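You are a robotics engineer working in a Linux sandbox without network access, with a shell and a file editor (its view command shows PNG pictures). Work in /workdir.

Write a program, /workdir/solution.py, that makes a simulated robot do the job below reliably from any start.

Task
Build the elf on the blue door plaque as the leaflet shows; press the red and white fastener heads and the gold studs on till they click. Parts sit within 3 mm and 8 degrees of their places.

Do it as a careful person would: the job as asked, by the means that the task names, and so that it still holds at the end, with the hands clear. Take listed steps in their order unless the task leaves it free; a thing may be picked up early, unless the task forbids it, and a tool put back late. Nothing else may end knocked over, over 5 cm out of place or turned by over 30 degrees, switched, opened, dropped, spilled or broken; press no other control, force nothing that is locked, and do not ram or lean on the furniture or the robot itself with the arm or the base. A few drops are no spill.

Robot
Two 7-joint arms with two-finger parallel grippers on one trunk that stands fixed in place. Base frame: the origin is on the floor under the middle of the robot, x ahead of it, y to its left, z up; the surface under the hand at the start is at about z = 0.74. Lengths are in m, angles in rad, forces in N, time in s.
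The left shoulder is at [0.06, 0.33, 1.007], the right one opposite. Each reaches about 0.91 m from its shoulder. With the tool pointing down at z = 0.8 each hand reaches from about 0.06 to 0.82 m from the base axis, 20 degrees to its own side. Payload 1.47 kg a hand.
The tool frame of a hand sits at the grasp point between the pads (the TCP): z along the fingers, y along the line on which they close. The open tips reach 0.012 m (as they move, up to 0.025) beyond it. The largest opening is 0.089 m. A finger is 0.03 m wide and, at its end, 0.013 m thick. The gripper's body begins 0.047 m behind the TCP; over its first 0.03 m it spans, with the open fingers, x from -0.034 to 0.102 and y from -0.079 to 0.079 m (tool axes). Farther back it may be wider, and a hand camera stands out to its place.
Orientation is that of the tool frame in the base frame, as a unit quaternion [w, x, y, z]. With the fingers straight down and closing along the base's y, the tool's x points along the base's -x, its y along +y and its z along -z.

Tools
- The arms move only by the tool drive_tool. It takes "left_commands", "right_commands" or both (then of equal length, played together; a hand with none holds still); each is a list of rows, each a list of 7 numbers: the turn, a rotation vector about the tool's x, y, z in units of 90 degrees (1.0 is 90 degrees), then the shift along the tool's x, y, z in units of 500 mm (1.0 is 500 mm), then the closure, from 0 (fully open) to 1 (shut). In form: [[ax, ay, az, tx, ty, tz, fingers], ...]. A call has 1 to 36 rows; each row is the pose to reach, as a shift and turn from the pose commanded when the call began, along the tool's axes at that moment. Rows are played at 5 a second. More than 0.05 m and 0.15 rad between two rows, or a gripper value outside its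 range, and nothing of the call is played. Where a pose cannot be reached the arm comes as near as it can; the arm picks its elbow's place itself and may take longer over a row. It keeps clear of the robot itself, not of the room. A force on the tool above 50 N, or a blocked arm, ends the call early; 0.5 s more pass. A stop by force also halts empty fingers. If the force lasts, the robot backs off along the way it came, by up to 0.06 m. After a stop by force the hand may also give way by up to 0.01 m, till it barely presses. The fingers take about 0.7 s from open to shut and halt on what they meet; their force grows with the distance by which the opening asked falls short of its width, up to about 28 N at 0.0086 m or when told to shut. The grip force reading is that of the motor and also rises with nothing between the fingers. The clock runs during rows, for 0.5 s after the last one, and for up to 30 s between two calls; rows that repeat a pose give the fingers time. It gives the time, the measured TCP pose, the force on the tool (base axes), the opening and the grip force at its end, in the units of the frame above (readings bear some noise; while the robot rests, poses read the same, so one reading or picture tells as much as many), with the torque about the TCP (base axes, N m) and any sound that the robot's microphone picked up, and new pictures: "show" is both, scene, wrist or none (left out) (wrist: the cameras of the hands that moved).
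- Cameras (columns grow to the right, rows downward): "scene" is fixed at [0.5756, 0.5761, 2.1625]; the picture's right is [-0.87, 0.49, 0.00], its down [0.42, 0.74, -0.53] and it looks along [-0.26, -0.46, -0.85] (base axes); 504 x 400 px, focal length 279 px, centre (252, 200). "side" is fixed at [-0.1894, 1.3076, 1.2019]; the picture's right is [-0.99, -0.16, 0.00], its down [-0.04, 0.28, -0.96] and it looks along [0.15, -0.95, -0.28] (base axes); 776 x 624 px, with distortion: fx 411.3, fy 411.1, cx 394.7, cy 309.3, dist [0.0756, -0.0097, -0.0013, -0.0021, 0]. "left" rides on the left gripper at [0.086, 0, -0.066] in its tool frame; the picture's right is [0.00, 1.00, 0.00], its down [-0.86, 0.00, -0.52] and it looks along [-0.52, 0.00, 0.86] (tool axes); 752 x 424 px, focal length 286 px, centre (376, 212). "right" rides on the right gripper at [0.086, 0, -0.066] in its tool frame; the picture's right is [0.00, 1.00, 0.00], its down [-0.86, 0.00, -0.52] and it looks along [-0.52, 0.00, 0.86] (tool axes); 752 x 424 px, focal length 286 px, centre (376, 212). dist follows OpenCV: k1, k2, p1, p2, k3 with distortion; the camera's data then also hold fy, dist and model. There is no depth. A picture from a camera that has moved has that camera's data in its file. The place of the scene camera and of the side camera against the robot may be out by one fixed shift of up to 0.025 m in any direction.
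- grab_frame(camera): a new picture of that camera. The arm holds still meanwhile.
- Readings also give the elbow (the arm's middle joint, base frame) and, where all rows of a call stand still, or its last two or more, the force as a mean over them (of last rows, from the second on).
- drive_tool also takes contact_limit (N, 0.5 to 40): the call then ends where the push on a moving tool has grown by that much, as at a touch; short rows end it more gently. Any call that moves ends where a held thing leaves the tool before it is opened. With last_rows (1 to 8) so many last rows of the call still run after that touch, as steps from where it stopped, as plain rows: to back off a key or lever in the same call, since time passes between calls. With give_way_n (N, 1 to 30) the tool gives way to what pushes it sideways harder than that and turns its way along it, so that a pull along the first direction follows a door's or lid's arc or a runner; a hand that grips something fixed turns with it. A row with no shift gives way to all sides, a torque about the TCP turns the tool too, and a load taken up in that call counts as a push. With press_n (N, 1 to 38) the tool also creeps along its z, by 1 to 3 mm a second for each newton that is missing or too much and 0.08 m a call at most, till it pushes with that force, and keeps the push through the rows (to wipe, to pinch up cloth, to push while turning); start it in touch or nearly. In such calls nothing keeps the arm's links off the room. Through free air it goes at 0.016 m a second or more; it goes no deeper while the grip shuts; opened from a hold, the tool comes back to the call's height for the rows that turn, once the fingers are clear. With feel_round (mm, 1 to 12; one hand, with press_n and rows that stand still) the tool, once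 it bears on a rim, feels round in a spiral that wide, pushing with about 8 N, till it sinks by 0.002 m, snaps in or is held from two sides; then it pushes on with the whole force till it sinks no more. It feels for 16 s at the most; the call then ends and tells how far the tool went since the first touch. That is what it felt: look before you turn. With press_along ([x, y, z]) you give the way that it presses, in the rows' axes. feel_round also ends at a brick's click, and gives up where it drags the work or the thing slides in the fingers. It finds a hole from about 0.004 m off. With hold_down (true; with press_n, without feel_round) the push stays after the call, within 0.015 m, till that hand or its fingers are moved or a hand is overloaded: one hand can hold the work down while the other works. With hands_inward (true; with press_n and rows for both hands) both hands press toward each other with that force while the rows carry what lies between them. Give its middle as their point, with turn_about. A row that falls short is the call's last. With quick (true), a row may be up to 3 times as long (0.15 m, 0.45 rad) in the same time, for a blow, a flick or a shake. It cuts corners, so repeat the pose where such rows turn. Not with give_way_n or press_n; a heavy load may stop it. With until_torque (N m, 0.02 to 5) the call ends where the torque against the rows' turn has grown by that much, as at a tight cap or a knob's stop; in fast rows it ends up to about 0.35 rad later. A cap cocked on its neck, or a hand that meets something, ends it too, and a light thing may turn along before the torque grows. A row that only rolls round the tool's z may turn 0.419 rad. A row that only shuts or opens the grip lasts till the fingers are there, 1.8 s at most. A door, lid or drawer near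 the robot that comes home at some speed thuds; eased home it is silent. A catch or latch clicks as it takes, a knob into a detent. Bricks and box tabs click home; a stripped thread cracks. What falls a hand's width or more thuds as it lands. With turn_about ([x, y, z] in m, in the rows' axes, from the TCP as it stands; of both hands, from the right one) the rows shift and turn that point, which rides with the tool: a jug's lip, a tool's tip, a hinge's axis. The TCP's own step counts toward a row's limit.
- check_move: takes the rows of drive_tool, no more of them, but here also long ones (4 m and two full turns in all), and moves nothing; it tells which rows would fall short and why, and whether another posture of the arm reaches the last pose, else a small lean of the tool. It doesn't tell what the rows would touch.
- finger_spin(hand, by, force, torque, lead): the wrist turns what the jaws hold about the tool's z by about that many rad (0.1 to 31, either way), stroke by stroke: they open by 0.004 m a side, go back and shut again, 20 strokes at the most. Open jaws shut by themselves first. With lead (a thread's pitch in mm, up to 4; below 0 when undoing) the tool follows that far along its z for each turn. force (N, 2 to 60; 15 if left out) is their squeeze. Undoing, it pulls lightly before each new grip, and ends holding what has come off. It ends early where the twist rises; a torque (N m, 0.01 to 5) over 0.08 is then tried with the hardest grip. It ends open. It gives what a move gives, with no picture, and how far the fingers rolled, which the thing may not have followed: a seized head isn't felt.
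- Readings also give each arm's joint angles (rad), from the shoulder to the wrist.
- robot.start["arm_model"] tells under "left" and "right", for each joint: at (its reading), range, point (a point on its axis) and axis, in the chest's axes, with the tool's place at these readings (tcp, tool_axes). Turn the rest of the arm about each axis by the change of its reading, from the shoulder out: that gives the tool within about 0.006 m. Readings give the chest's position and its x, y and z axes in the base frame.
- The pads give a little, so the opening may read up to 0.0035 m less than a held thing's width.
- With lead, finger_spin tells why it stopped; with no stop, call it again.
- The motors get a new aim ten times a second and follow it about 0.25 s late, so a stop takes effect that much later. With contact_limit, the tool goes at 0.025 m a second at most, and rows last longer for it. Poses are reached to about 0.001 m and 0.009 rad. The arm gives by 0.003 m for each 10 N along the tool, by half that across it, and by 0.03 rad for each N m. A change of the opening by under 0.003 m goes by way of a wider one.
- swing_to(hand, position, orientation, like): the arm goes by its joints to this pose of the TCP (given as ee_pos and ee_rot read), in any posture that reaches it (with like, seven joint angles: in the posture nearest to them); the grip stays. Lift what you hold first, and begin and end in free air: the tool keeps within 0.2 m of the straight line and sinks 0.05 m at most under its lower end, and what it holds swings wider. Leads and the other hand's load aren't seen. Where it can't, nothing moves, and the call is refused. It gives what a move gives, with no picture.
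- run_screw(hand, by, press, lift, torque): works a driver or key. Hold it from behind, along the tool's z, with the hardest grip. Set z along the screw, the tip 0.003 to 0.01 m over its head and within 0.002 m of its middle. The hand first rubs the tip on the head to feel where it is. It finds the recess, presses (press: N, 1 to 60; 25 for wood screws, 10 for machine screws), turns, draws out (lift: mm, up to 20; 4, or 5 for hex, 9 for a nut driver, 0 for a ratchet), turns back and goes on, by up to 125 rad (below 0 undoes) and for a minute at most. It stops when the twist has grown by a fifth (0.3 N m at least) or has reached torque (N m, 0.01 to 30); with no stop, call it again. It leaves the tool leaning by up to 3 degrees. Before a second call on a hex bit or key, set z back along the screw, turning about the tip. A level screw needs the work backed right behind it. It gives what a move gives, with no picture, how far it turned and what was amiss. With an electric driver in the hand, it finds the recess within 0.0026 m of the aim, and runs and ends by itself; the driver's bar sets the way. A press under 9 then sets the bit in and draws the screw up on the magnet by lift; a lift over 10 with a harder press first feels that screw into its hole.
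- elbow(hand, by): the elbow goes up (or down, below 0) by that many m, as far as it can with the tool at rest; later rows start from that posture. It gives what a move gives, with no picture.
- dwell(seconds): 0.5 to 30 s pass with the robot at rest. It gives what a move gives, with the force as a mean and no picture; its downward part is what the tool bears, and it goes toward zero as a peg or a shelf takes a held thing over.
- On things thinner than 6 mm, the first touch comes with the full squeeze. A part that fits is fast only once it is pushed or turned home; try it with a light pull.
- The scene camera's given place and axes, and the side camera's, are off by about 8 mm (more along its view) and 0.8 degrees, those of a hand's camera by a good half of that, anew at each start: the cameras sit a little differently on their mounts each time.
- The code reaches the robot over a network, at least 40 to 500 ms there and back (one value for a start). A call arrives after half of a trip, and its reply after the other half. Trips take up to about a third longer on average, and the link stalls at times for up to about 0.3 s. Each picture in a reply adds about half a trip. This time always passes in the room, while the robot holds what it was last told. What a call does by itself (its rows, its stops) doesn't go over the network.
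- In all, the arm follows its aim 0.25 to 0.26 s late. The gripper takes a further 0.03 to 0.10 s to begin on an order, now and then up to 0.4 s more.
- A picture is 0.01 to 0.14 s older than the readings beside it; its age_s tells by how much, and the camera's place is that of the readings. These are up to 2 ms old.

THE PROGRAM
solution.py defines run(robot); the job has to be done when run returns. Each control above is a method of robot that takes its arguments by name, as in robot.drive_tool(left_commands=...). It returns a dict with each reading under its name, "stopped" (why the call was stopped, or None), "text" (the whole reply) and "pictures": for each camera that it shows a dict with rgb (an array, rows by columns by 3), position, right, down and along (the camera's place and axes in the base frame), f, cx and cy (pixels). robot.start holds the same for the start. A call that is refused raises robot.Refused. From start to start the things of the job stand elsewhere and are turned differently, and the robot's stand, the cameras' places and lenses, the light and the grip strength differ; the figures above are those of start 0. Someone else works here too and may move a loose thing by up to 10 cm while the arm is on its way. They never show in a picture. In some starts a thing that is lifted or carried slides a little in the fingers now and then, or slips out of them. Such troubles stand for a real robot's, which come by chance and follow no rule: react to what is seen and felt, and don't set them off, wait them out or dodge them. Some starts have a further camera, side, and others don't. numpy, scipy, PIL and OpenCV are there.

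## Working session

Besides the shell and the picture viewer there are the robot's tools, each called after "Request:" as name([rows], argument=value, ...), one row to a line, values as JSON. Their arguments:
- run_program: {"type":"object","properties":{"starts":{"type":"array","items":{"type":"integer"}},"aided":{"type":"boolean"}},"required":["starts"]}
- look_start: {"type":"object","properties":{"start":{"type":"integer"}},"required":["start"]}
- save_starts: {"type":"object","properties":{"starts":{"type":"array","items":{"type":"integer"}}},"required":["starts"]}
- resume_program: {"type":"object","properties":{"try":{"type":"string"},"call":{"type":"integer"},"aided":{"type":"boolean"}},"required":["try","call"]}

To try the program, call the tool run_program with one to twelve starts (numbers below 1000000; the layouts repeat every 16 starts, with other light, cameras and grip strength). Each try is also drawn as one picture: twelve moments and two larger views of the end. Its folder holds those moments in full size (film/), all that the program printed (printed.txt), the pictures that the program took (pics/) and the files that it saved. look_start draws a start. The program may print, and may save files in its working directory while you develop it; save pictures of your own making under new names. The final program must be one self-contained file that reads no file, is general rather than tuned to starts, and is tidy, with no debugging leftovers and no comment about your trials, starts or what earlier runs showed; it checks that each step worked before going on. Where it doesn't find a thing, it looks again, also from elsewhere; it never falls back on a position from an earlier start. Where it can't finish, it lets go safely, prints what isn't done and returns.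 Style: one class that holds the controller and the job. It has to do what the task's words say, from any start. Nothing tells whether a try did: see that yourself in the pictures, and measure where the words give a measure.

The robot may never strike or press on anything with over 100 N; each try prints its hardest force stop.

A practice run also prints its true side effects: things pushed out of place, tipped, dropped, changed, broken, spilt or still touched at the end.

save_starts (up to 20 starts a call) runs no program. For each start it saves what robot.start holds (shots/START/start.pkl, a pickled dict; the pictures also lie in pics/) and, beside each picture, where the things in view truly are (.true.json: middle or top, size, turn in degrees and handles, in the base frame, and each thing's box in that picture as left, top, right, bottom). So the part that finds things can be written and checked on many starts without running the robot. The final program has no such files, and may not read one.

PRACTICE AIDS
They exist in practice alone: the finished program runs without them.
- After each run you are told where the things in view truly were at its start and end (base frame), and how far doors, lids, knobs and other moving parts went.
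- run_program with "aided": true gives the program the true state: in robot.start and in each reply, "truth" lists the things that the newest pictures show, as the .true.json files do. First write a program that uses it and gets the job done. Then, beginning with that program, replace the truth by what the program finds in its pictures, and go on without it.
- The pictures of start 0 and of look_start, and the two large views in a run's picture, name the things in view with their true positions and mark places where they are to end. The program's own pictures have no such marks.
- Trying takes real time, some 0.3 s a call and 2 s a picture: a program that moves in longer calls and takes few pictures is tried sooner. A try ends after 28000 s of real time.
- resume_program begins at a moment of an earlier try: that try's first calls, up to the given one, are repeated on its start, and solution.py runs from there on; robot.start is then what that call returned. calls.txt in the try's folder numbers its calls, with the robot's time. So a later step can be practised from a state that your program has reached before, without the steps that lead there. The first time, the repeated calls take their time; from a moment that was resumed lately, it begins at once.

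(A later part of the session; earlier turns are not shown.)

View /workdir/v/a.png

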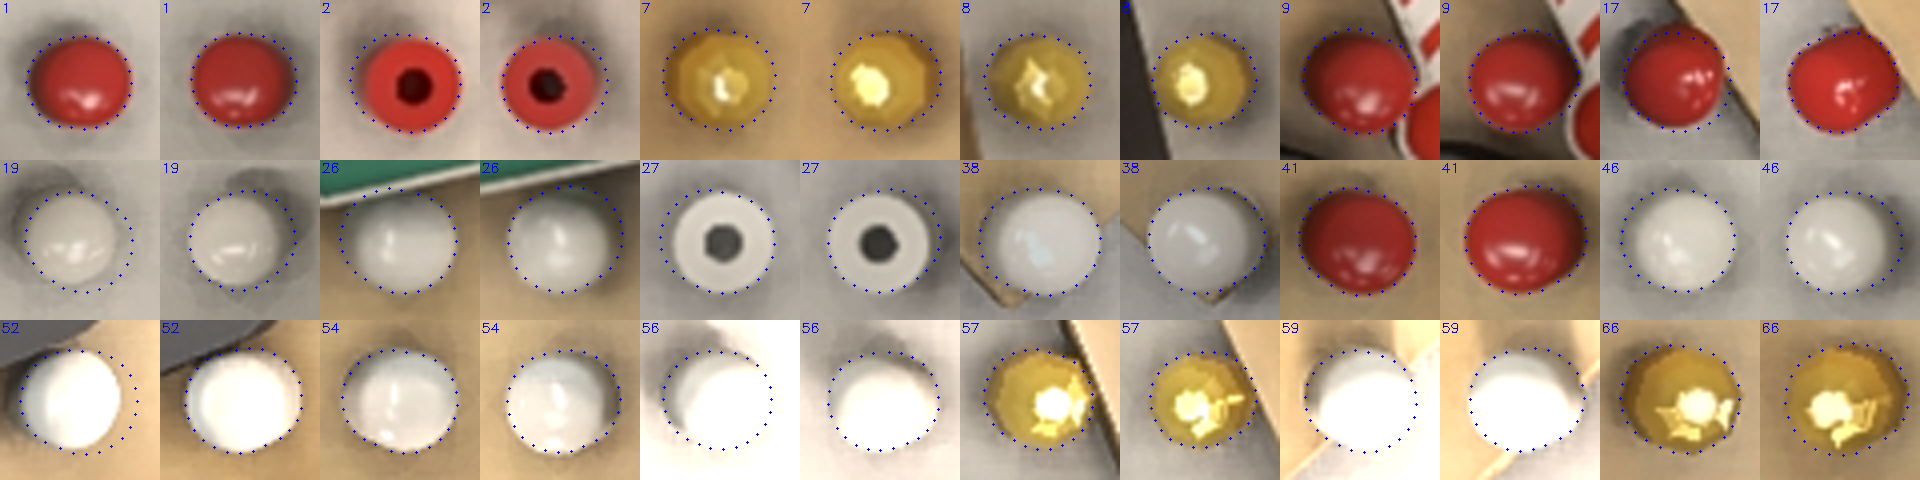

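```bash
cd /workdir && ls -la . src exp runs && wc -l src/*.py exp/*.py
```

```text
.:
total 120
drwxr-xr-x  9 agent agent  4096 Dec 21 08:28 .
drwxr-xr-x 22 root  root   4096 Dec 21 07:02 ..
-rw-r--r--  1 agent agent   292 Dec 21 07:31 build.py
drwxr-xr-x  2 agent agent  4096 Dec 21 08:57 exp
-rw-r--r--  1 agent agent   664 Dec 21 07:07 mont.py
drwxr-xr-x  2 agent agent  4096 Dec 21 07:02 pics
-rwxr-xr-x  1 agent agent   136 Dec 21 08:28 py
drwxr-xr-x 34 agent agent  4096 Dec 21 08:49 runs
-rw-r--r--  1 agent agent   712 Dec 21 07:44 sh.py
drwxr-xr-x 18 agent agent  4096 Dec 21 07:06 shots
-rw-r--r--  1 agent agent   756 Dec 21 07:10 show.py
-rw-r--r--  1 agent agent 60000 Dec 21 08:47 solution.py
drwxr-xr-x  2 agent agent  4096 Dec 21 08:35 src
drwxr-xr-x  3 agent agent  4096 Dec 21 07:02 start0
drwxr-xr-x  2 agent agent  4096 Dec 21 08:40 v

exp:
total 257704
drwxr-xr-x 2 agent agent      4096 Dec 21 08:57 .
drwxr-xr-x 9 agent agent      4096 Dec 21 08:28 ..
-rw-r--r-- 1 agent agent      2707 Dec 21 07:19 ba.pkl
-rw-r--r-- 1 agent agent      4561 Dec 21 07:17 ba.py
-rw-r--r-- 1 agent agent      2086 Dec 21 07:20 ba2.py
-rw-r--r-- 1 agent agent       910 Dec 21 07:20 ba3.py
-rw-r--r-- 1 agent agent  43261250 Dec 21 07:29 ba5.pkl
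-rw-r--r-- 1 agent agent      1494 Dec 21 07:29 ba5.py
-rw-r--r-- 1 agent agent      3527 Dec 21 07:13 base.py
-rw-r--r-- 1 agent agent      1112 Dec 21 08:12 c1.py
-rw-r--r-- 1 agent agent       306 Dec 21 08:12 c2.py
-rw-r--r-- 1 agent agent       651 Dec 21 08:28 c3.py
-rw-r--r-- 1 agent agent       509 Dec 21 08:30 c4.py
-rw-r--r-- 1 agent agent       705 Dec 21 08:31 c5.py
-rw-r--r-- 1 agent agent       984 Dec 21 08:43 c6.py
-rw-r--r-- 1 agent agent      1109 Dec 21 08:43 c7.py
-rw-r--r-- 1 agent agent      1365 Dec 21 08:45 c8.py
-rw-r--r-- 1 agent agent      1789 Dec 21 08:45 c9.py
-rw-r--r-- 1 agent agent     12320 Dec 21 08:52 capdata.pkl
-rw-r--r-- 1 agent agent      3100 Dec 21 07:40 common.py
-rw-r--r-- 1 agent agent       808 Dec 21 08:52 d1.py
-rw-r--r-- 1 agent agent      1614 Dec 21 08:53 d2.py
-rw-r--r-- 1 agent agent       960 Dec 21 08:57 d3.py
-rw-r--r-- 1 agent agent      1344 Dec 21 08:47 dbg.py
-rw-r--r-- 1 agent agent      1305 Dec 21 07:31 e1.py
-rw-r--r-- 1 agent agent      1031 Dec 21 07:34 e2.py
-rw-r--r-- 1 agent agent      1085 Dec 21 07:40 e3.py
-rw-r--r-- 1 agent agent      1223 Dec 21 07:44 e4.py
-rw-r--r-- 1 agent agent      2375 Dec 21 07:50 e5.py
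-rw-r--r-- 1 agent agent       953 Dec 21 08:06 e6.py
-rw-r--r-- 1 agent agent       927 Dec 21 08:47 e7.py
-rw-r--r-- 1 agent agent      1122 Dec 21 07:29 export.py
-rw-r--r-- 1 agent agent     16056 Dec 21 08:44 found16.pkl
-rw-r--r-- 1 agent agent     14216 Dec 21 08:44 found24.pkl
-rw-r--r-- 1 agent agent       976 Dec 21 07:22 he.pkl
-rw-r--r-- 1 agent agent      1073 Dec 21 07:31 ik.py
-rw-r--r-- 1 agent agent      3285 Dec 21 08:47 lib.py
-rw-r--r-- 1 agent agent 121502626 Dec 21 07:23 parts0.pkl
-rw-r--r-- 1 agent agent  68189651 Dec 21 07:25 parts1.pkl
-rw-r--r-- 1 agent agent      1592 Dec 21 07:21 pl1.py
-rw-r--r-- 1 agent agent      1753 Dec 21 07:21 pl2.py
-rw-r--r-- 1 agent agent      1152 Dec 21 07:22 pl3.py
-rw-r--r-- 1 agent agent       904 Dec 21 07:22 pl4.py
-rw-r--r-- 1 agent agent   7560128 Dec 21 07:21 plaque.npy
-rw-r--r-- 1 agent agent       388 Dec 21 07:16 plog.py
-rw-r--r-- 1 agent agent     17761 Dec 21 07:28 polys.pkl
-rw-r--r-- 1 agent agent      2403 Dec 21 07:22 pt1.py
-rw-r--r-- 1 agent agent      2884 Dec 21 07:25 pt2.py
-rw-r--r-- 1 agent agent      4553 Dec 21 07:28 pt3.py
-rw-r--r-- 1 agent agent       756 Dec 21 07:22 show.py
-rw-r--r-- 1 agent agent  23115094 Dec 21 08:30 spots.pkl
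-rw-r--r-- 1 agent agent      1844 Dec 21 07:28 t1.py

runs:
total 136
drwxr-xr-x 34 agent agent 4096 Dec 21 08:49 .
drwxr-xr-x  9 agent agent 4096 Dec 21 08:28 ..
drwxr-xr-x  3 agent agent 4096 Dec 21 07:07 002_start2
drwxr-xr-x  4 agent agent 4096 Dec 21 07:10 003_start0
drwxr-xr-x  4 agent agent 4096 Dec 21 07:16 004_start1
drwxr-xr-x  4 agent agent 4096 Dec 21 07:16 004_start2
drwxr-xr-x  4 agent agent 4096 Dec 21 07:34 005_start0
drwxr-xr-x  4 agent agent 4096 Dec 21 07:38 006_start0
drwxr-xr-x  4 agent agent 4096 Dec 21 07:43 007_start0
drwxr-xr-x  4 agent agent 4096 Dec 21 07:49 008_start0
drwxr-xr-x  4 agent agent 4096 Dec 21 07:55 009_start0
drwxr-xr-x  4 agent agent 4096 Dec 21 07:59 010_start16
drwxr-xr-x  4 agent agent 4096 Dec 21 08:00 010_start17
drwxr-xr-x  4 agent agent 4096 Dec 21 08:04 011_start18
drwxr-xr-x  4 agent agent 4096 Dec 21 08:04 011_start19
drwxr-xr-x  4 agent agent 4096 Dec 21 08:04 011_start20
drwxr-xr-x  4 agent agent 4096 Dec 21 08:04 011_start21
drwxr-xr-x  4 agent agent 4096 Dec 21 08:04 011_start22
drwxr-xr-x  4 agent agent 4096 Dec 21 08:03 011_start23
drwxr-xr-x  4 agent agent 4096 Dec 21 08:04 011_start24
drwxr-xr-x  4 agent agent 4096 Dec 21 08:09 012_start25
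drwxr-xr-x  4 agent agent 4096 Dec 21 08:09 012_start26
drwxr-xr-x  4 agent agent 4096 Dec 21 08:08 012_start27
drwxr-xr-x  4 agent agent 4096 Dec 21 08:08 012_start28
drwxr-xr-x  4 agent agent 4096 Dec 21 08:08 012_start29
drwxr-xr-x  4 agent agent 4096 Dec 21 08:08 012_start30
drwxr-xr-x  4 agent agent 4096 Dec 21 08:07 012_start31
drwxr-xr-x  4 agent agent 4096 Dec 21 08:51 013_start20
drwxr-xr-x  4 agent agent 4096 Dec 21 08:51 013_start34
drwxr-xr-x  4 agent agent 4096 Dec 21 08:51 013_start35
drwxr-xr-x  4 agent agent 4096 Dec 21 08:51 013_start37
drwxr-xr-x  4 agent agent 4096 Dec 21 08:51 013_start40
drwxr-xr-x  4 agent agent 4096 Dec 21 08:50 013_start43
drwxr-xr-x  4 agent agent 4096 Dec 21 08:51 013_start47

src:
total 80
drwxr-xr-x 2 agent agent  4096 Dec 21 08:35 .
drwxr-xr-x 9 agent agent  4096 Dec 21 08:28 ..
-rw-r--r-- 1 agent agent  2408 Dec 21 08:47 00_head.py
-rw-r--r-- 1 agent agent 11772 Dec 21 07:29 05_data.py
-rw-r--r-- 1 agent agent 18918 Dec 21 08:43 10_geometry.py
-rw-r--r-- 1 agent agent  6858 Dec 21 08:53 15_caps.py
-rw-r--r-- 1 agent agent  8674 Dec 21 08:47 17_table.py
-rw-r--r-- 1 agent agent  4889 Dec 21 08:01 20_arm.py
-rw-r--r-- 1 agent agent  7554 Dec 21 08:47 40_controller.py
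    64 src/00_head.py
   129 src/05_data.py
   385 src/10_geometry.py
   125 src/15_caps.py
   156 src/17_table.py
    93 src/20_arm.py
   155 src/40_controller.py
    79 exp/ba.py
    40 exp/ba2.py
    15 exp/ba3.py
    25 exp/ba5.py
    61 exp/base.py
    18 exp/c1.py
     6 exp/c2.py
    12 exp/c3.py
    11 exp/c4.py
    14 exp/c5.py
    17 exp/c6.py
    17 exp/c7.py
    21 exp/c8.py
    27 exp/c9.py
    49 exp/common.py
    13 exp/d1.py
    18 exp/d2.py
    17 exp/d3.py
    13 exp/dbg.py
    22 exp/e1.py
    19 exp/e2.py
    17 exp/e3.py
    19 exp/e4.py
    31 exp/e5.py
    21 exp/e6.py
    16 exp/e7.py
    14 exp/export.py
    20 exp/ik.py
    53 exp/lib.py
    21 exp/pl1.py
    25 exp/pl2.py
    19 exp/pl3.py
    15 exp/pl4.py
     6 exp/plog.py
    33 exp/pt1.py
    36 exp/pt2.py
    58 exp/pt3.py
    16 exp/show.py
    22 exp/t1.py
  2063 total
```

```bash
cd /workdir && cat src/00_head.py && cut -c1-200 src/05_data.py | head -60 && cat src/10_geometry.py
```

```text
"""Build the elf on the door plaque, in the leaflet's order.

Lengths are in m and angles in rad unless a comment says otherwise. Poses are 4x4 matrices. The plaque's frame has its
origin in the middle of the plaque's face, y toward the elf's head and z up. A flat part's frame lies in its printed
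face.
"""
from itertools import chain
from types import SimpleNamespace as Record

import cv2
import numpy as np
from scipy.optimize import least_squares
from scipy.spatial import cKDTree
from scipy.spatial.transform import Rotation

MM = 0.001
DEG = np.pi / 180

# The robot.
SIDE = {"left": 1, "right": -1}
OTHER = {"left": "right", "right": "left"}
DOWN = np.diag([-1.0, 1.0, -1.0])
FULL_OPENING = 0.089
PAD_HALF = 0.015
FINGER_THICK = 0.013
CAMERA_PLACE = np.array([0.086, 0.0, -0.066])
CAMERA_SLANT = 31 * DEG
SHOULDER = np.array([0.06, 0.33, 1.007])
REACH = 0.635
PARKING = np.array([0.46, 0.5, 0.98])
SWING_Z = 0.9
EASY_JOINTS = np.array([1.7, 2.0, 1.6, 3.05, 2.2, 2.9, 2.95])

# The kit.
TABLE_Z = 0.740
BOARD_Z = TABLE_Z + 6 * MM
FOAM_Z = TABLE_Z + 15 * MM
PLAQUE_Z = TABLE_Z + 14 * MM
PLAQUE_HALF = np.array([0.125, 0.165])
PLAQUE_BLUE = np.array([105, 122, 159])
PLAQUE_SEARCH = ((0.62, 0.03), (0.72, 0.03), (0.5, 0.03), (0.62, 0.18), (0.62, -0.15))
THICK = 5.5 * MM
HOLE_RADIUS = 2.75 * MM
PEG_RADIUS = 2.4 * MM
CAP_RADIUS = 7 * MM
CAP_HEIGHT = 11 * MM

# Pegs on the plaque's +x side, in mm: x, y and the height of the tip.
PEGS = {"shoulder": (31.0, 26.4, 17.7), "elbow": (67.65, 13.3, 17.7), "wrist": (80.4, -7.35, 13.0),
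        "hip": (22.5, -49.15, 17.7), "knee": (32.6, -83.8, 17.7), "ankle": (38.2, -138.8, 17.7)}
EYE_PEGS = ((-14.25, 64.6, 19.0), (9.85, 64.6, 19.0))

# Holes of the flat parts, in mm.
HOLES = {"sleeve": ((-19.45, 0), (19.45, 0)), "thigh": ((-18.05, 0), (18.05, 0)),
         "hand": ((67.55, 13.45), (80.55, -7.6)), "boot": ((32.6, -83.75), (38.2, -138.85)),
         "tunic": ((-31, 26.4), (31, 26.4), (-22.5, -49.15), (22.5, -49.15)), "head": ((-14.25, 64.6), (9.85, 64.6))}

# Raised knobs, in mm: middle, half sizes and height.
KNOBS = {"tunic": ((0.0, -32.3), (9.0, 7.0), 10.5), "head": ((-1.4, 53.6), (6.0, 6.0), 12.5)}

PAINT = {"card": (225, 222, 220), "green": (112, 174, 100), "pine": (64, 120, 100), "red": (218, 68, 38),
         "skin": (230, 190, 160), "orange": (240, 155, 50), "tan": (185, 152, 92), "black": (42, 42, 44),
         "hole": (55, 52, 50)}

# The snow flakes printed on the plaque: x,y in the plaque's frame, in units of 0.01 mm.
FLAKES = """
    -9246,15085 7855,15044 6771,14483 -11632,11194 -9747,12319 -8232,9235 7547,10774 8038,9140 -11057,7178 -8240,8261
    -7924,7136 5894,8290 7312,7358 7537,8308 8012,7424 10389,8836 10612,8256 11513,8789 -8516,6169 -7650,6067
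    -6532,5518 4997,5933 6212,6299 -11857,4102 -10700,3885 -9807,3592 6946,4082 8337,4857 8370,3606 9613,3914
    11471,4983 -8392,2108 9088,1580 9670,2831 11396,2022 11970,2215 -9885,-7 -5349,-25 10262,-94 -11017,-2748
    -5800,-2541 7193,-3984 11362,-3578 -7075,-6317 10635,-6336 11077,-5437 4968,-7693 6310,-8093 10352,-7778
    -9017,-10041 -7543,-10192 -6310,-9683 -669,-9719 10401,-10486 -9861,-12191 -8293,-11167 -575,-12921 6434,-12337
    9109,-11754 -11453,-13657 -9877,-13016 -8661,-13009 -8210,-13782 -7619,-13342 1099,-13235
"""

# The print of each flat part as coloured polygons, painted in this order: x,y in units of 0.1 mm. "card" is the
# outline. Hand and boot are those for the plaque's +x side; the other two are their mirror images.
PRINTS = {
    "sleeve": """
        card: -303,15 -302,-21 -291,-52 -278,-71 -249,-95 -209,-109 -6,-140 232,-103 257,-90 283,-65 303,-15 302,21
            291,52 278,71 249,95 209,109 6,140 -232,103 -257,90 -283,65;
        green: -295,13 -295,-13 -287,-41 -271,-67 -245,-88 -209,-101 -6,-132 20,-131 228,-96 253,-83 276,-61 287,-41
            295,-13 295,13 287,41 271,67 245,88 209,101 6,132 -20,131 -228,96 -253,83 -276,61 -287,41;
    """,
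    "thigh": """
        card: -317,28 -319,-13 -308,-57 -286,-92 -248,-123 -185,-142 -14,-169 52,-165 190,-141 240,-127 274,-104
            296,-78 310,-52 319,-13 317,28 302,69 286,92 248,123 185,142 14,169 -52,165 -190,141 -240,127 -286,92
            -308,57;
        red: -309,26 -311,-11 -300,-55 -279,-88 -244,-116 -185,-134 -14,-161 52,-157 190,-133 236,-120 270,-97 292,-70
            303,-47 311,-11 309,26 295,65 279,88 244,116 185,134 14,161 -52,157 -190,133 -236,120 -256,108 -279,88
            -300,55;
    """,
    "hand": """
        card: 596,196 570,175 554,142 552,92 562,50 592,-2 656,-74 661,-112 678,-147 676,-187 687,-217 712,-239
            768,-252 779,-267 790,-300 784,-350 751,-462 754,-500 773,-510 786,-506 807,-488 825,-488 836,-498
            849,-531 859,-537 879,-532 904,-510 918,-511 943,-529 961,-527 976,-506 977,-450 986,-435 1009,-432
            1042,-452 1055,-449 1065,-438 1063,-402 1012,-266 1003,-207 1010,-188 1025,-172 1091,-130 1112,-111
            1119,-96 1115,-78 1105,-70 1087,-68 1052,-79 1008,-102 983,-99 971,-82 961,-51 943,-29 933,5 921,25 897,43
            859,50 844,59 794,186 765,221 732,227 687,201;
        green: 750,219 729,218 689,193 662,190 609,192 600,189 581,176 563,144 560,94 565,68 578,34 604,-4 645,-50
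            663,-65 671,-65 698,-48 728,-38 742,-12 762,4 778,10 816,5 831,18 838,30 839,40 830,71 786,184 764,212;
        skin: 1105,-79 1098,-76 1083,-77 1056,-86 1010,-110 938,-128 929,-133 860,-202 781,-230 778,-245 795,-286
            798,-324 759,-464 758,-484 764,-500 780,-500 792,-490 799,-478 817,-419 823,-407 832,-402 838,-417
            847,-504 857,-528 863,-530 875,-525 885,-506 888,-488 888,-420 890,-410 895,-408 901,-415 925,-501
            941,-520 952,-522 959,-519 966,-510 970,-493 969,-453 958,-379 958,-359 961,-355 968,-356 986,-375
            1010,-417 1027,-437 1042,-444 1055,-439 1059,-430 1055,-404 1004,-268 997,-238 995,-205 1001,-187
            1015,-170 1051,-143 1087,-123 1105,-107 1111,-95 1110,-85;
    """,
    "boot": """
        card: 234,-742 204,-765 182,-792 159,-833 152,-868 156,-906 187,-986 185,-999 159,-1043 160,-1081 185,-1116
            233,-1132 246,-1143 249,-1157 244,-1179 255,-1203 259,-1254 256,-1280 207,-1317 189,-1344 177,-1380
            175,-1419 183,-1445 185,-1483 200,-1526 223,-1552 256,-1567 294,-1567 347,-1558 366,-1561 432,-1611
            474,-1624 513,-1619 568,-1589 597,-1587 649,-1595 698,-1578 727,-1554 748,-1511 749,-1469 736,-1441
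            717,-1422 694,-1411 681,-1411 671,-1422 678,-1450 675,-1465 664,-1475 648,-1476 625,-1467 582,-1437
            550,-1428 541,-1406 559,-1384 562,-1367 547,-1323 515,-1279 472,-1261 460,-1244 453,-1112 462,-1097
            501,-1070 515,-1039 512,-1006 475,-957 484,-866 468,-821 433,-774 400,-749 368,-733 303,-722 261,-730;
        green: 193,-1410 197,-1427 193,-1441 197,-1489 209,-1521 229,-1544 249,-1555 265,-1558 294,-1557 347,-1548
            365,-1550 379,-1557 438,-1603 466,-1613 493,-1614 509,-1610 539,-1590 567,-1579 598,-1577 641,-1586
            670,-1580 692,-1570 718,-1549 733,-1523 740,-1500 737,-1465 727,-1446 711,-1430 693,-1421 684,-1421
            681,-1429 691,-1453 687,-1473 666,-1486 643,-1485 620,-1476 578,-1446 547,-1441 536,-1436 524,-1407
            515,-1395 517,-1387 532,-1379 532,-1375 482,-1369 452,-1355 429,-1357 412,-1371 403,-1410 385,-1436
            376,-1443 364,-1440 344,-1420 336,-1407 329,-1385 318,-1374 305,-1368 283,-1370 248,-1395 205,-1404;
        pine: 550,-1357 531,-1314 516,-1294 499,-1280 483,-1274 472,-1273 461,-1277 440,-1298 416,-1312 367,-1324
            327,-1325 305,-1322 282,-1314 260,-1298 252,-1298 228,-1311 201,-1343 187,-1383 185,-1416 192,-1437


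# ---------------------------------------------------------------- geometry

def pose(turn=None, shift=(0, 0, 0)):
    matrix = np.eye(4)
    matrix[:3, :3] = np.eye(3) if turn is None else turn
    matrix[:3, 3] = shift
    return matrix


def flat_pose(x, y, z, yaw):
    return pose(Rotation.from_euler("z", yaw).as_matrix(), (x, y, z))


def nudge(six):
    """The pose for a shift followed by a rotation vector."""
    return pose(Rotation.from_rotvec(six[3:6]).as_matrix(), six[:3])


def as_six(matrix):
    return np.r_[matrix[:3, 3], Rotation.from_matrix(matrix[:3, :3]).as_rotvec()]


def inv(matrix):
    return pose(matrix[:3, :3].T, -matrix[:3, :3].T @ matrix[:3, 3])


def moved(matrix, shift):
    return pose(matrix[:3, :3], matrix[:3, 3] + shift)


def raised(matrix, height):
    return moved(matrix, (0, 0, height))


def apply(matrix, points):
    """Carry points into the outer frame; points with two coordinates have z = 0."""
    points = np.asarray(points, float)
    return points @ matrix[:3, :points.shape[-1]].T + matrix[:3, 3]


def yaw_of(matrix):
    return np.arctan2(matrix[1, 0], matrix[0, 0])


def slope_of(matrix):
    return np.arccos(np.clip(matrix[2, 2], -1, 1))


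def wrap(angle):
    return (angle + np.pi) % (2 * np.pi) - np.pi


def heading(angle):
    return np.stack([np.cos(angle), np.sin(angle)], -1)


def unit(vectors):
    return vectors / (np.linalg.norm(vectors, axis=-1, keepdims=True) + 1e-12)


def tool_turn(yaw, tilt, roll=0.0):
    """A tool orientation: yaw 0 has the camera toward the robot, and a positive tilt lifts the camera's side."""
    return Rotation.from_euler("ZYX", (yaw, tilt, roll)).as_matrix() @ DOWN


def tool_angles(tool):
    return Rotation.from_matrix(tool[:3, :3] @ DOWN).as_euler("ZYX")


def tip_depth(opening):
    """How far the finger tips reach beyond the TCP; the fingers swing on links 0.055 m long."""
    return np.sqrt(0.055 ** 2 - (0.0355 - (FULL_OPENING - opening) / 2) ** 2) - 0.030


def number_pairs(text):
    return np.array([pair.split(",") for pair in text.split()], float)


def disc(radius):
    return cv2.getStructuringElement(cv2.MORPH_ELLIPSE, (2 * int(round(radius)) + 1,) * 2)


def fill(image, polygon, value):
    cv2.fillPoly(image, [np.round(np.asarray(polygon) * 16).astype(np.int32)], value, shift=4)


def circle(middle, radius, count=32):
    return np.asarray(middle) + radius * heading(np.arange(count) * 2 * np.pi / count)


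def sample(image, points, outside=0.0):
    """Bilinear values of an image at pixel places of any shape."""
    flat = np.asarray(points, np.float32).reshape(-1, 2)
    flat = np.pad(flat, ((0, -len(flat) % 512), (0, 0))).reshape(-1, 512, 2)
    values = cv2.remap(image, flat, None, cv2.INTER_LINEAR, borderValue=(outside,) * 4)
    shape = np.shape(points)[:-1]
    return values.reshape(-1, *image.shape[2:])[:int(np.prod(shape))].reshape(shape + image.shape[2:])


def ground_grid(middle, half, step):
    """A square-celled grid over the table; columns run along x and rows along y."""
    count = np.ceil(np.broadcast_to(half, 2) / step).astype(int)
    corner = np.asarray(middle[:2]) - count * step
    xy = np.stack(np.meshgrid(*(corner[k] + np.arange(2 * count[k] + 1) * step for k in (0, 1))), -1)
    return Record(corner=corner, step=step, xy=xy, shape=xy.shape[:2])


def cells(grid, points):
    return (np.asarray(points)[..., :2] - grid.corner) / grid.step


# ---------------------------------------------------------------- cameras

def project(view, points):
    local = apply(inv(view.camera), points)
    return local[..., :2] / np.maximum(local[..., 2:], 1e-3) * view.f + view.centre


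def rays(view, pixels):
    flat = (np.asarray(pixels, float) - view.centre) / view.f
    return unit(np.concatenate([flat, np.ones_like(flat[..., :1])], -1) @ view.camera[:3, :3].T)


def on_level(view, pixels, z):
    """Where the rays through these pixels meet the height z."""
    way, eye = rays(view, pixels), view.camera[:3, 3]
    return eye + way * ((z - eye[2]) / np.minimum(way[..., 2:], -1e-3))


def free_mask(view):
    """1 where the picture isn't hidden by the hand's own fingers."""
    mask = np.ones(view.rgb.shape[:2], np.uint8)
    tip, inner = tip_depth(view.opening), view.opening / 2
    for side in (-1, 1):
        finger = [(x * PAD_HALF, side * (inner + y), tip - back) for x in (-1, 1)
                  for y, back in ((0, 0), (FINGER_THICK, 0), (0, 0.07), (0.027, 0.04))]
        link = [(x * 0.02, side * y, tip - back) for x in (-1, 1)
                for y, back in ((inner, 0.045), (inner + 0.036, 0.04), (0.015, 0.085), (0.075, 0.075))]
        for body in (finger, link):
            fill(mask, cv2.convexHull(project(view, apply(view.tool, body)).astype(np.float32))[:, 0], 0)
    mask[[0, -1]] = mask[:, [0, -1]] = 0
    return cv2.erode(mask, disc(3)).astype(np.float32)


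def from_above(view, grid, z):
    """The picture redrawn on a level grid at height z, and where it shows anything."""
    pixels = project(view, np.dstack([grid.xy, np.full(grid.shape, z)])).astype(np.float32)
    coarse = grid.step * view.f / max(view.camera[2, 3] - z, 0.05)
    rgb = cv2.GaussianBlur(view.rgb, (0, 0), 0.4 * coarse) if coarse > 1.3 else view.rgb
    return cv2.remap(rgb, pixels, None, cv2.INTER_LINEAR), cv2.remap(view.free, pixels, None, cv2.INTER_LINEAR) > 0.9


def tint(rgb):
    """Red against green and green against blue, both nearly free of brightness."""
    rgb = np.asarray(rgb, np.float32)
    return (rgb[..., :2] - rgb[..., 1:]) / (rgb.sum(-1, keepdims=True) + 40)


# ---------------------------------------------------------------- the plaque

FLAKE_PLACES = number_pairs(FLAKES) * 0.01 * MM


def find_flakes(view):
    """Pixel places of small white spots on blue."""
    grey = view.rgb @ np.float32([0.6, 0.4, 0.0])
    ground = cv2.morphologyEx(cv2.GaussianBlur(grey, (0, 0), 0.8), cv2.MORPH_OPEN, np.ones((15, 15), np.uint8))
    bright = cv2.GaussianBlur(grey - ground, (0, 0), 0.7) > 20
    count, labels, boxes, _ = cv2.connectedComponentsWithStats(bright.astype(np.uint8))
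    spots = []
    for label in range(1, count):
        x, y, w, h, area = boxes[label]
        if not 2 <= area <= 190 or min(x, y) < 4 or x + w > grey.shape[1] - 4 or y + h > grey.shape[0] - 4:
            continue
        window = np.s_[y - 3:y + h + 3, x - 3:x + w + 3]
        spot = cv2.dilate((labels[window] == label).astype(np.uint8), np.ones((3, 3), np.uint8)) > 0
        ring = view.rgb[window][~spot]
        if np.mean(ring[:, 2] > 1.12 * ring[:, 0]) < 0.95 or ring[:, 0].std() > 11:
            continue
        weight = np.clip(grey[window] - np.median(grey[window][~spot]), 0, None) * spot
        rows, columns = np.mgrid[window]
        spots.append(np.array([(weight * columns).sum(), (weight * rows).sum()]) / weight.sum())
    return np.reshape(spots, (-1, 2))


def plaque_from_flakes(view, guess=None, slack=6 * MM):
    """The plaque's pose as this one picture shows it, with the matched flakes and their pixels; or None."""
    pixels = find_flakes(view)
    if len(pixels) < 9:
        return None
    level = PLAQUE_Z if guess is None else guess[2, 3]
    seen = on_level(view, pixels, level)[:, :2] @ (1, 1j)
    model = FLAKE_PLACES @ (1, 1j)
    if guess is None:
        yaws, scales, origin, span = np.arange(0, 360, 2) * DEG, np.arange(0.92, 1.09, 0.02), np.median(seen), 0.2
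    else:
        turns = np.arange(-(slack // (4 * MM)), slack // (4 * MM) + 1)
        yaws, scales, origin, span = yaw_of(guess) + turns * 1.5 * DEG, (1.0,), guess[:2, 3] @ (1, 1j), slack
    size = 2.5 * MM if guess is None or slack > 8 * MM else 1.2 * MM
    bins = int(2 * span / size) + 2
    best = (0,)
    for factor in (scale * np.exp(1j * yaw) for yaw in yaws for scale in scales):
        offsets = (seen[:, None] - factor * model - origin).ravel()
        offsets = offsets[np.maximum(abs(offsets.real), abs(offsets.imag)) < span]
        index = ((offsets.real + span) // size * bins + (offsets.imag + span) // size).astype(int)
        votes = np.bincount(index, minlength=bins * bins).reshape(bins, bins)
        votes = votes[1:, 1:] + votes[:-1, 1:] + votes[1:, :-1] + votes[:-1, :-1]
        if votes.max() > best[0]:
            cell = (np.array(np.unravel_index(votes.argmax(), votes.shape)) + 1) * size - span
            best = (votes.max(), factor * model + origin + cell @ (1, 1j))
    if best[0] < 8:
        return None
    expected = project(view, np.c_[best[1].real, best[1].imag, np.full(len(model), level)])
    intrinsic = np.array([[view.f, 0, view.centre[0]], [0, view.f, view.centre[1]], [0, 0, 1]])
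    points = np.c_[FLAKE_PLACES, np.zeros(len(model))]
    per_mm = view.f * MM / (view.camera[2, 3] - level)
    for reach in (max(3.5 * per_mm, 4), max(2.5 * per_mm, 3), 2.0, 1.0, 0.7):
        distance, nearest = cKDTree(expected).query(pixels)
        good = distance < reach
        if good.sum() < 9:
            return None
        _, turn, shift = cv2.solvePnP(points[nearest[good]], pixels[good], intrinsic, None, flags=cv2.SOLVEPNP_SQPNP)
        turn, shift = cv2.solvePnPRefineLM(points[nearest[good]], pixels[good], intrinsic, None, turn, shift)
        expected = cv2.projectPoints(points, turn, shift, intrinsic, None)[0][:, 0]
    found = view.camera @ nudge(np.r_[shift[:, 0], turn[:, 0]])
    if slope_of(found) > 6 * DEG or abs(found[2, 3] - level) > 0.03 or good.sum() < (18 if guess is None else 9):
        return None
    return Record(pose=found, points=FLAKE_PLACES[nearest[good]], pixels=pixels[good])


# ---------------------------------------------------------------- flat parts

def make_drawing(kind, mirrored=False):
    """A part's outline, holes and colour edges, in a frame whose origin is the middle of its holes."""
    flip = np.array([-1 if mirrored else 1, 1])
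    origin = np.mean(HOLES[kind], 0) * flip * MM
    holes = np.array(HOLES[kind]) * flip * MM - origin
    layers = [(entry.split(":")[0].strip(), number_pairs(entry.split(":")[1]) * flip * 0.1 * MM - origin)
              for entry in PRINTS[kind].split(";")[:-1]]
    layers += [("hole", circle(hole, HOLE_RADIUS)) for hole in holes]
    outline = layers[0][1]
    low, high = outline.min(0), outline.max(0)
    grid = ground_grid((low + high) / 2, (high - low) / 2 + 6 * MM, 0.125 * MM)
    names = ["outside"] + list(PAINT)
    labels = np.zeros(grid.shape, np.uint8)
    for name, polygon in layers:
        fill(labels, cells(grid, polygon), names.index(name))
    colours = np.float32([(0, 0, 0)] + list(PAINT.values()))
    depth = cv2.distanceTransform((labels > 0).astype(np.uint8), cv2.DIST_L2, 5) * grid.step
    knob = None
    if kind in KNOBS:
        middle, half, height = (np.array(value) * MM for value in KNOBS[kind])
        knob = Record(middle=middle - origin, half=half, height=float(height))

    def look_up(image, points):
        column, row = np.round(cells(grid, points)).astype(int).T
        return image[row, column]

    edges = []
    for name, polygon in layers[1:]:
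        ring = np.vstack([polygon, polygon[:1]])
        along = np.r_[0, np.cumsum(np.linalg.norm(np.diff(ring, axis=0), axis=1))]
        steps = np.arange(0, along[-1], (0.7 if name == "hole" else 1.2) * MM)
        behind, points, ahead = (np.stack([np.interp((steps + d) % along[-1], along, ring[:, k]) for k in (0, 1)], 1)
                                 for d in (-0.7 * MM, 0, 0.7 * MM))
        normals = unit(ahead - behind) @ np.array([[0, -1], [1, 0]])
        normals *= np.sign(cv2.contourArea(polygon.astype(np.float32), oriented=True))
        inner, outer = look_up(labels, points - 0.4 * MM * normals), look_up(labels, points + 0.4 * MM * normals)
        keep = (inner == names.index(name)) & (outer < inner) & (look_up(labels, points - 1.5 * MM * normals) == inner)
        rim = look_up(depth, points) < 1.8 * MM
        keep &= np.where(rim, name != "skin", look_up(labels, points + 1.5 * MM * normals) == outer)
        if knob:
            keep &= (abs(points - knob.middle) > knob.half + 4 * MM).any(1)
        change = colours[np.maximum(outer, 1)] - colours[inner]
        # The white rim is too thin to be told from what lies beyond it by brightness, so only colour counts there.
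        axis = np.where(rim[:, None], np.sign(change[:, :1] - change[:, 1:2]) * np.array([1, -1, 0]), change)
        edges.append(np.c_[points, normals, axis / ((axis * change).sum(1, keepdims=True) + 1e-9), rim][keep])
    edges = np.vstack(edges)
    inside = grid.xy[::8, ::8][labels[::8, ::8] > 0]
    return Record(kind=kind, name=kind + (" (mirrored)" if mirrored else ""), origin=origin, holes=holes, knob=knob,
                  outline=outline, middle=inside.mean(0), points=edges[:, :2], normals=edges[:, 2:4],
                  axes=edges[:, 4:7], rim=edges[:, 7], grid=grid, rgb=colours[labels], inside=labels > 0,
                  area=len(inside) * MM ** 2, reach=np.linalg.norm(outline - inside.mean(0), axis=1).max(),
                  symmetric=kind in ("sleeve", "thigh"), stamps={})


def appearance(rgb):
    """Channels for matching a part's print against a picture."""
    return np.dstack([1.3 * np.tanh(tint(rgb) * np.float32([4, 2.5])), 0.45 * np.log(rgb.mean(-1) + 40)]).astype(np.float32)


def stamp(drawing, yaw, step):
    """Weights and appearance of a part turned by yaw, on a grid centred on the part's middle."""
    key = (round(yaw / DEG), step)
    if key not in drawing.stamps:
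        if step not in drawing.stamps:
            share = cv2.GaussianBlur(drawing.inside.astype(np.float32), (0, 0), 0.45 * step / drawing.grid.step)
            paint = cv2.GaussianBlur(drawing.rgb, (0, 0), 0.45 * step / drawing.grid.step)
            drawing.stamps[step] = np.dstack([appearance(paint / np.maximum(share, 0.01)[..., None]), share])
        xy = ground_grid((0, 0), drawing.reach, step).xy @ flat_pose(0, 0, 0, yaw)[:2, :2] + drawing.middle
        values = sample(drawing.stamps[step], cells(drawing.grid, xy))
        weight = np.clip(2 * values[..., 3] - 1, 0, 1)
        drawing.stamps[key] = (weight / weight.sum(), values[..., :3])
    return drawing.stamps[key]


def match_print(view, drawing, middle, reach, z, without=()):
    """The best level pose of a part whose middle is within reach of a point, with its misfit."""
    step = 4 * MM if drawing.knob else 2 * MM
    yaws = np.arange(0, 180 if drawing.symmetric else 360, 10) * DEG
    half = len(stamp(drawing, 0, step)[0]) // 2
    places = ground_grid(middle, reach, step)
    grid = ground_grid(middle, (np.array(places.shape[::-1]) // 2 + half - 0.5) * step, step)
    rgb, seen = from_above(view, grid, z)
    seen = seen.astype(np.uint8)
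    for thing in without:
        fill(seen, cells(grid, on_level(view, project(view, apply(thing.pose, thing.shape.outline)), z)), 0)
    looks = appearance(rgb)
    misfits = []
    for yaw in yaws:
        weight, paint = stamp(drawing, round(wrap(yaw) / (2 * DEG)) * 2 * DEG, step)
        image = np.dstack([looks, (looks ** 2).sum(-1), seen]) * seen[..., None]
        kernel = np.dstack([-2 * paint, np.ones_like(weight), (paint ** 2).sum(-1) - 0.2]) * weight[..., None]
        misfits.append(0.2 + sum(cv2.matchTemplate(np.float32(image[..., part]), np.float32(kernel[..., part]),
                                                   cv2.TM_CCORR) for part in (np.s_[:3], np.s_[3:])))
    turn, row, column = np.unravel_index(np.argmin(misfits), np.shape(misfits))
    found = flat_pose(*places.xy[row, column], z, yaws[turn]) @ pose(None, (*-drawing.middle, 0))
    return Record(shape=drawing, pose=found, misfit=np.min(misfits))


def edge_offsets(view, drawing, part, reach):
    """Look along each edge's normal for the expected change of colour."""
    spots = project(view, apply(part, drawing.points))
    tangents = project(view, apply(part, drawing.points + drawing.normals[:, ::-1] * (-MM, MM))) - spots
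    outward = project(view, apply(part, drawing.points + drawing.normals * MM)) - spots
    normals = unit(tangents[:, ::-1] * (-1, 1))
    normals *= np.sign((normals * outward).sum(1))[:, None]
    steps = np.arange(-reach - 1.5, reach + 1.6, 0.5)
    line = spots[:, None] + normals[:, None] * steps[:, None]
    profile = (sample(view.rgb, line) * drawing.axes[:, None]).sum(-1)
    slope = profile[:, 4:] - profile[:, :-4]
    steps = steps[2:-2]
    peak = np.argmax(slope[:, 1:-1] * (1 - 0.4 * (steps[1:-1] / reach) ** 2), 1) + 1
    before, top, after = (slope[np.arange(len(peak)), peak + k] for k in (-1, 0, 1))
    offset = steps[peak] + 0.5 * np.clip((after - before) / (2 * np.maximum(2 * top - before - after, 1e-6)), -1, 1)
    visible = sample(view.free, spots) > 0.9
    found = visible & (top > 0.2) & (top >= before - 0.02) & (top >= after - 0.02)
    return Record(targets=spots + normals * offset[:, None], normals=normals, offset=offset, visible=visible,
                  found=found)


def fit_print(views, drawing, guess, spread=(0.02, 0.02, 0.008, 0.2, 0.2, 0.5), reaches=(6, 6, 4, 3, 2, 1.5, 1.5)):
    """Refine a part's pose on the colour edges. spread is how far the guess may be out, in the part's frame."""
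    centre = pose(None, (*drawing.middle, 0))
    trust = np.r_[1 / np.array(spread), 1 / 0.15]
    state = np.zeros(7)

    def at(values):
        return guess @ centre @ nudge(values) @ inv(centre)

    def residuals(values, seen):
        points = apply(at(values), drawing.points)
        return np.concatenate([(((project(view, points) - edge.targets) * edge.normals).sum(1)
                                + values[6] * drawing.rim)[edge.found] for view, edge in zip(views, seen)])

    for reach in reaches:
        seen = [edge_offsets(view, drawing, at(state), reach) for view in views]
        error = residuals(state, seen)
        if len(error) < 25:
            return Record(shape=drawing, pose=guess, score=0.0, visible=0.0, doubt=np.full(6, np.inf))
        slopes = np.stack([(residuals(state + 1e-5 * axis, seen) - error) / 1e-5 for axis in np.eye(7)], 1)
        change = np.zeros(7)
        for _ in range(4):
            # Neighbouring edge points err alike, so each counts for less than its own scatter would suggest.
            weight = 1 / (1 + ((error + slopes @ change) / (0.22 * reach)) ** 2) ** 2 / (0.45 * reach) ** 2
            normal = slopes.T @ (slopes * weight[:, None]) + np.diag(trust ** 2)
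            change = -np.linalg.solve(normal, slopes.T @ (error * weight) + trust ** 2 * state)
        state += change
    seen = [edge_offsets(view, drawing, at(state), 2) for view in views]
    visible = sum(edge.visible.sum() for edge in seen)
    hits = sum((edge.found & (abs(edge.offset) < 0.9)).sum() for edge in seen)
    return Record(shape=drawing, pose=at(state), score=hits / max(visible, 1),
                  visible=visible / len(views) / len(drawing.points), doubt=np.sqrt(np.diag(np.linalg.inv(normal)))[:6])
```

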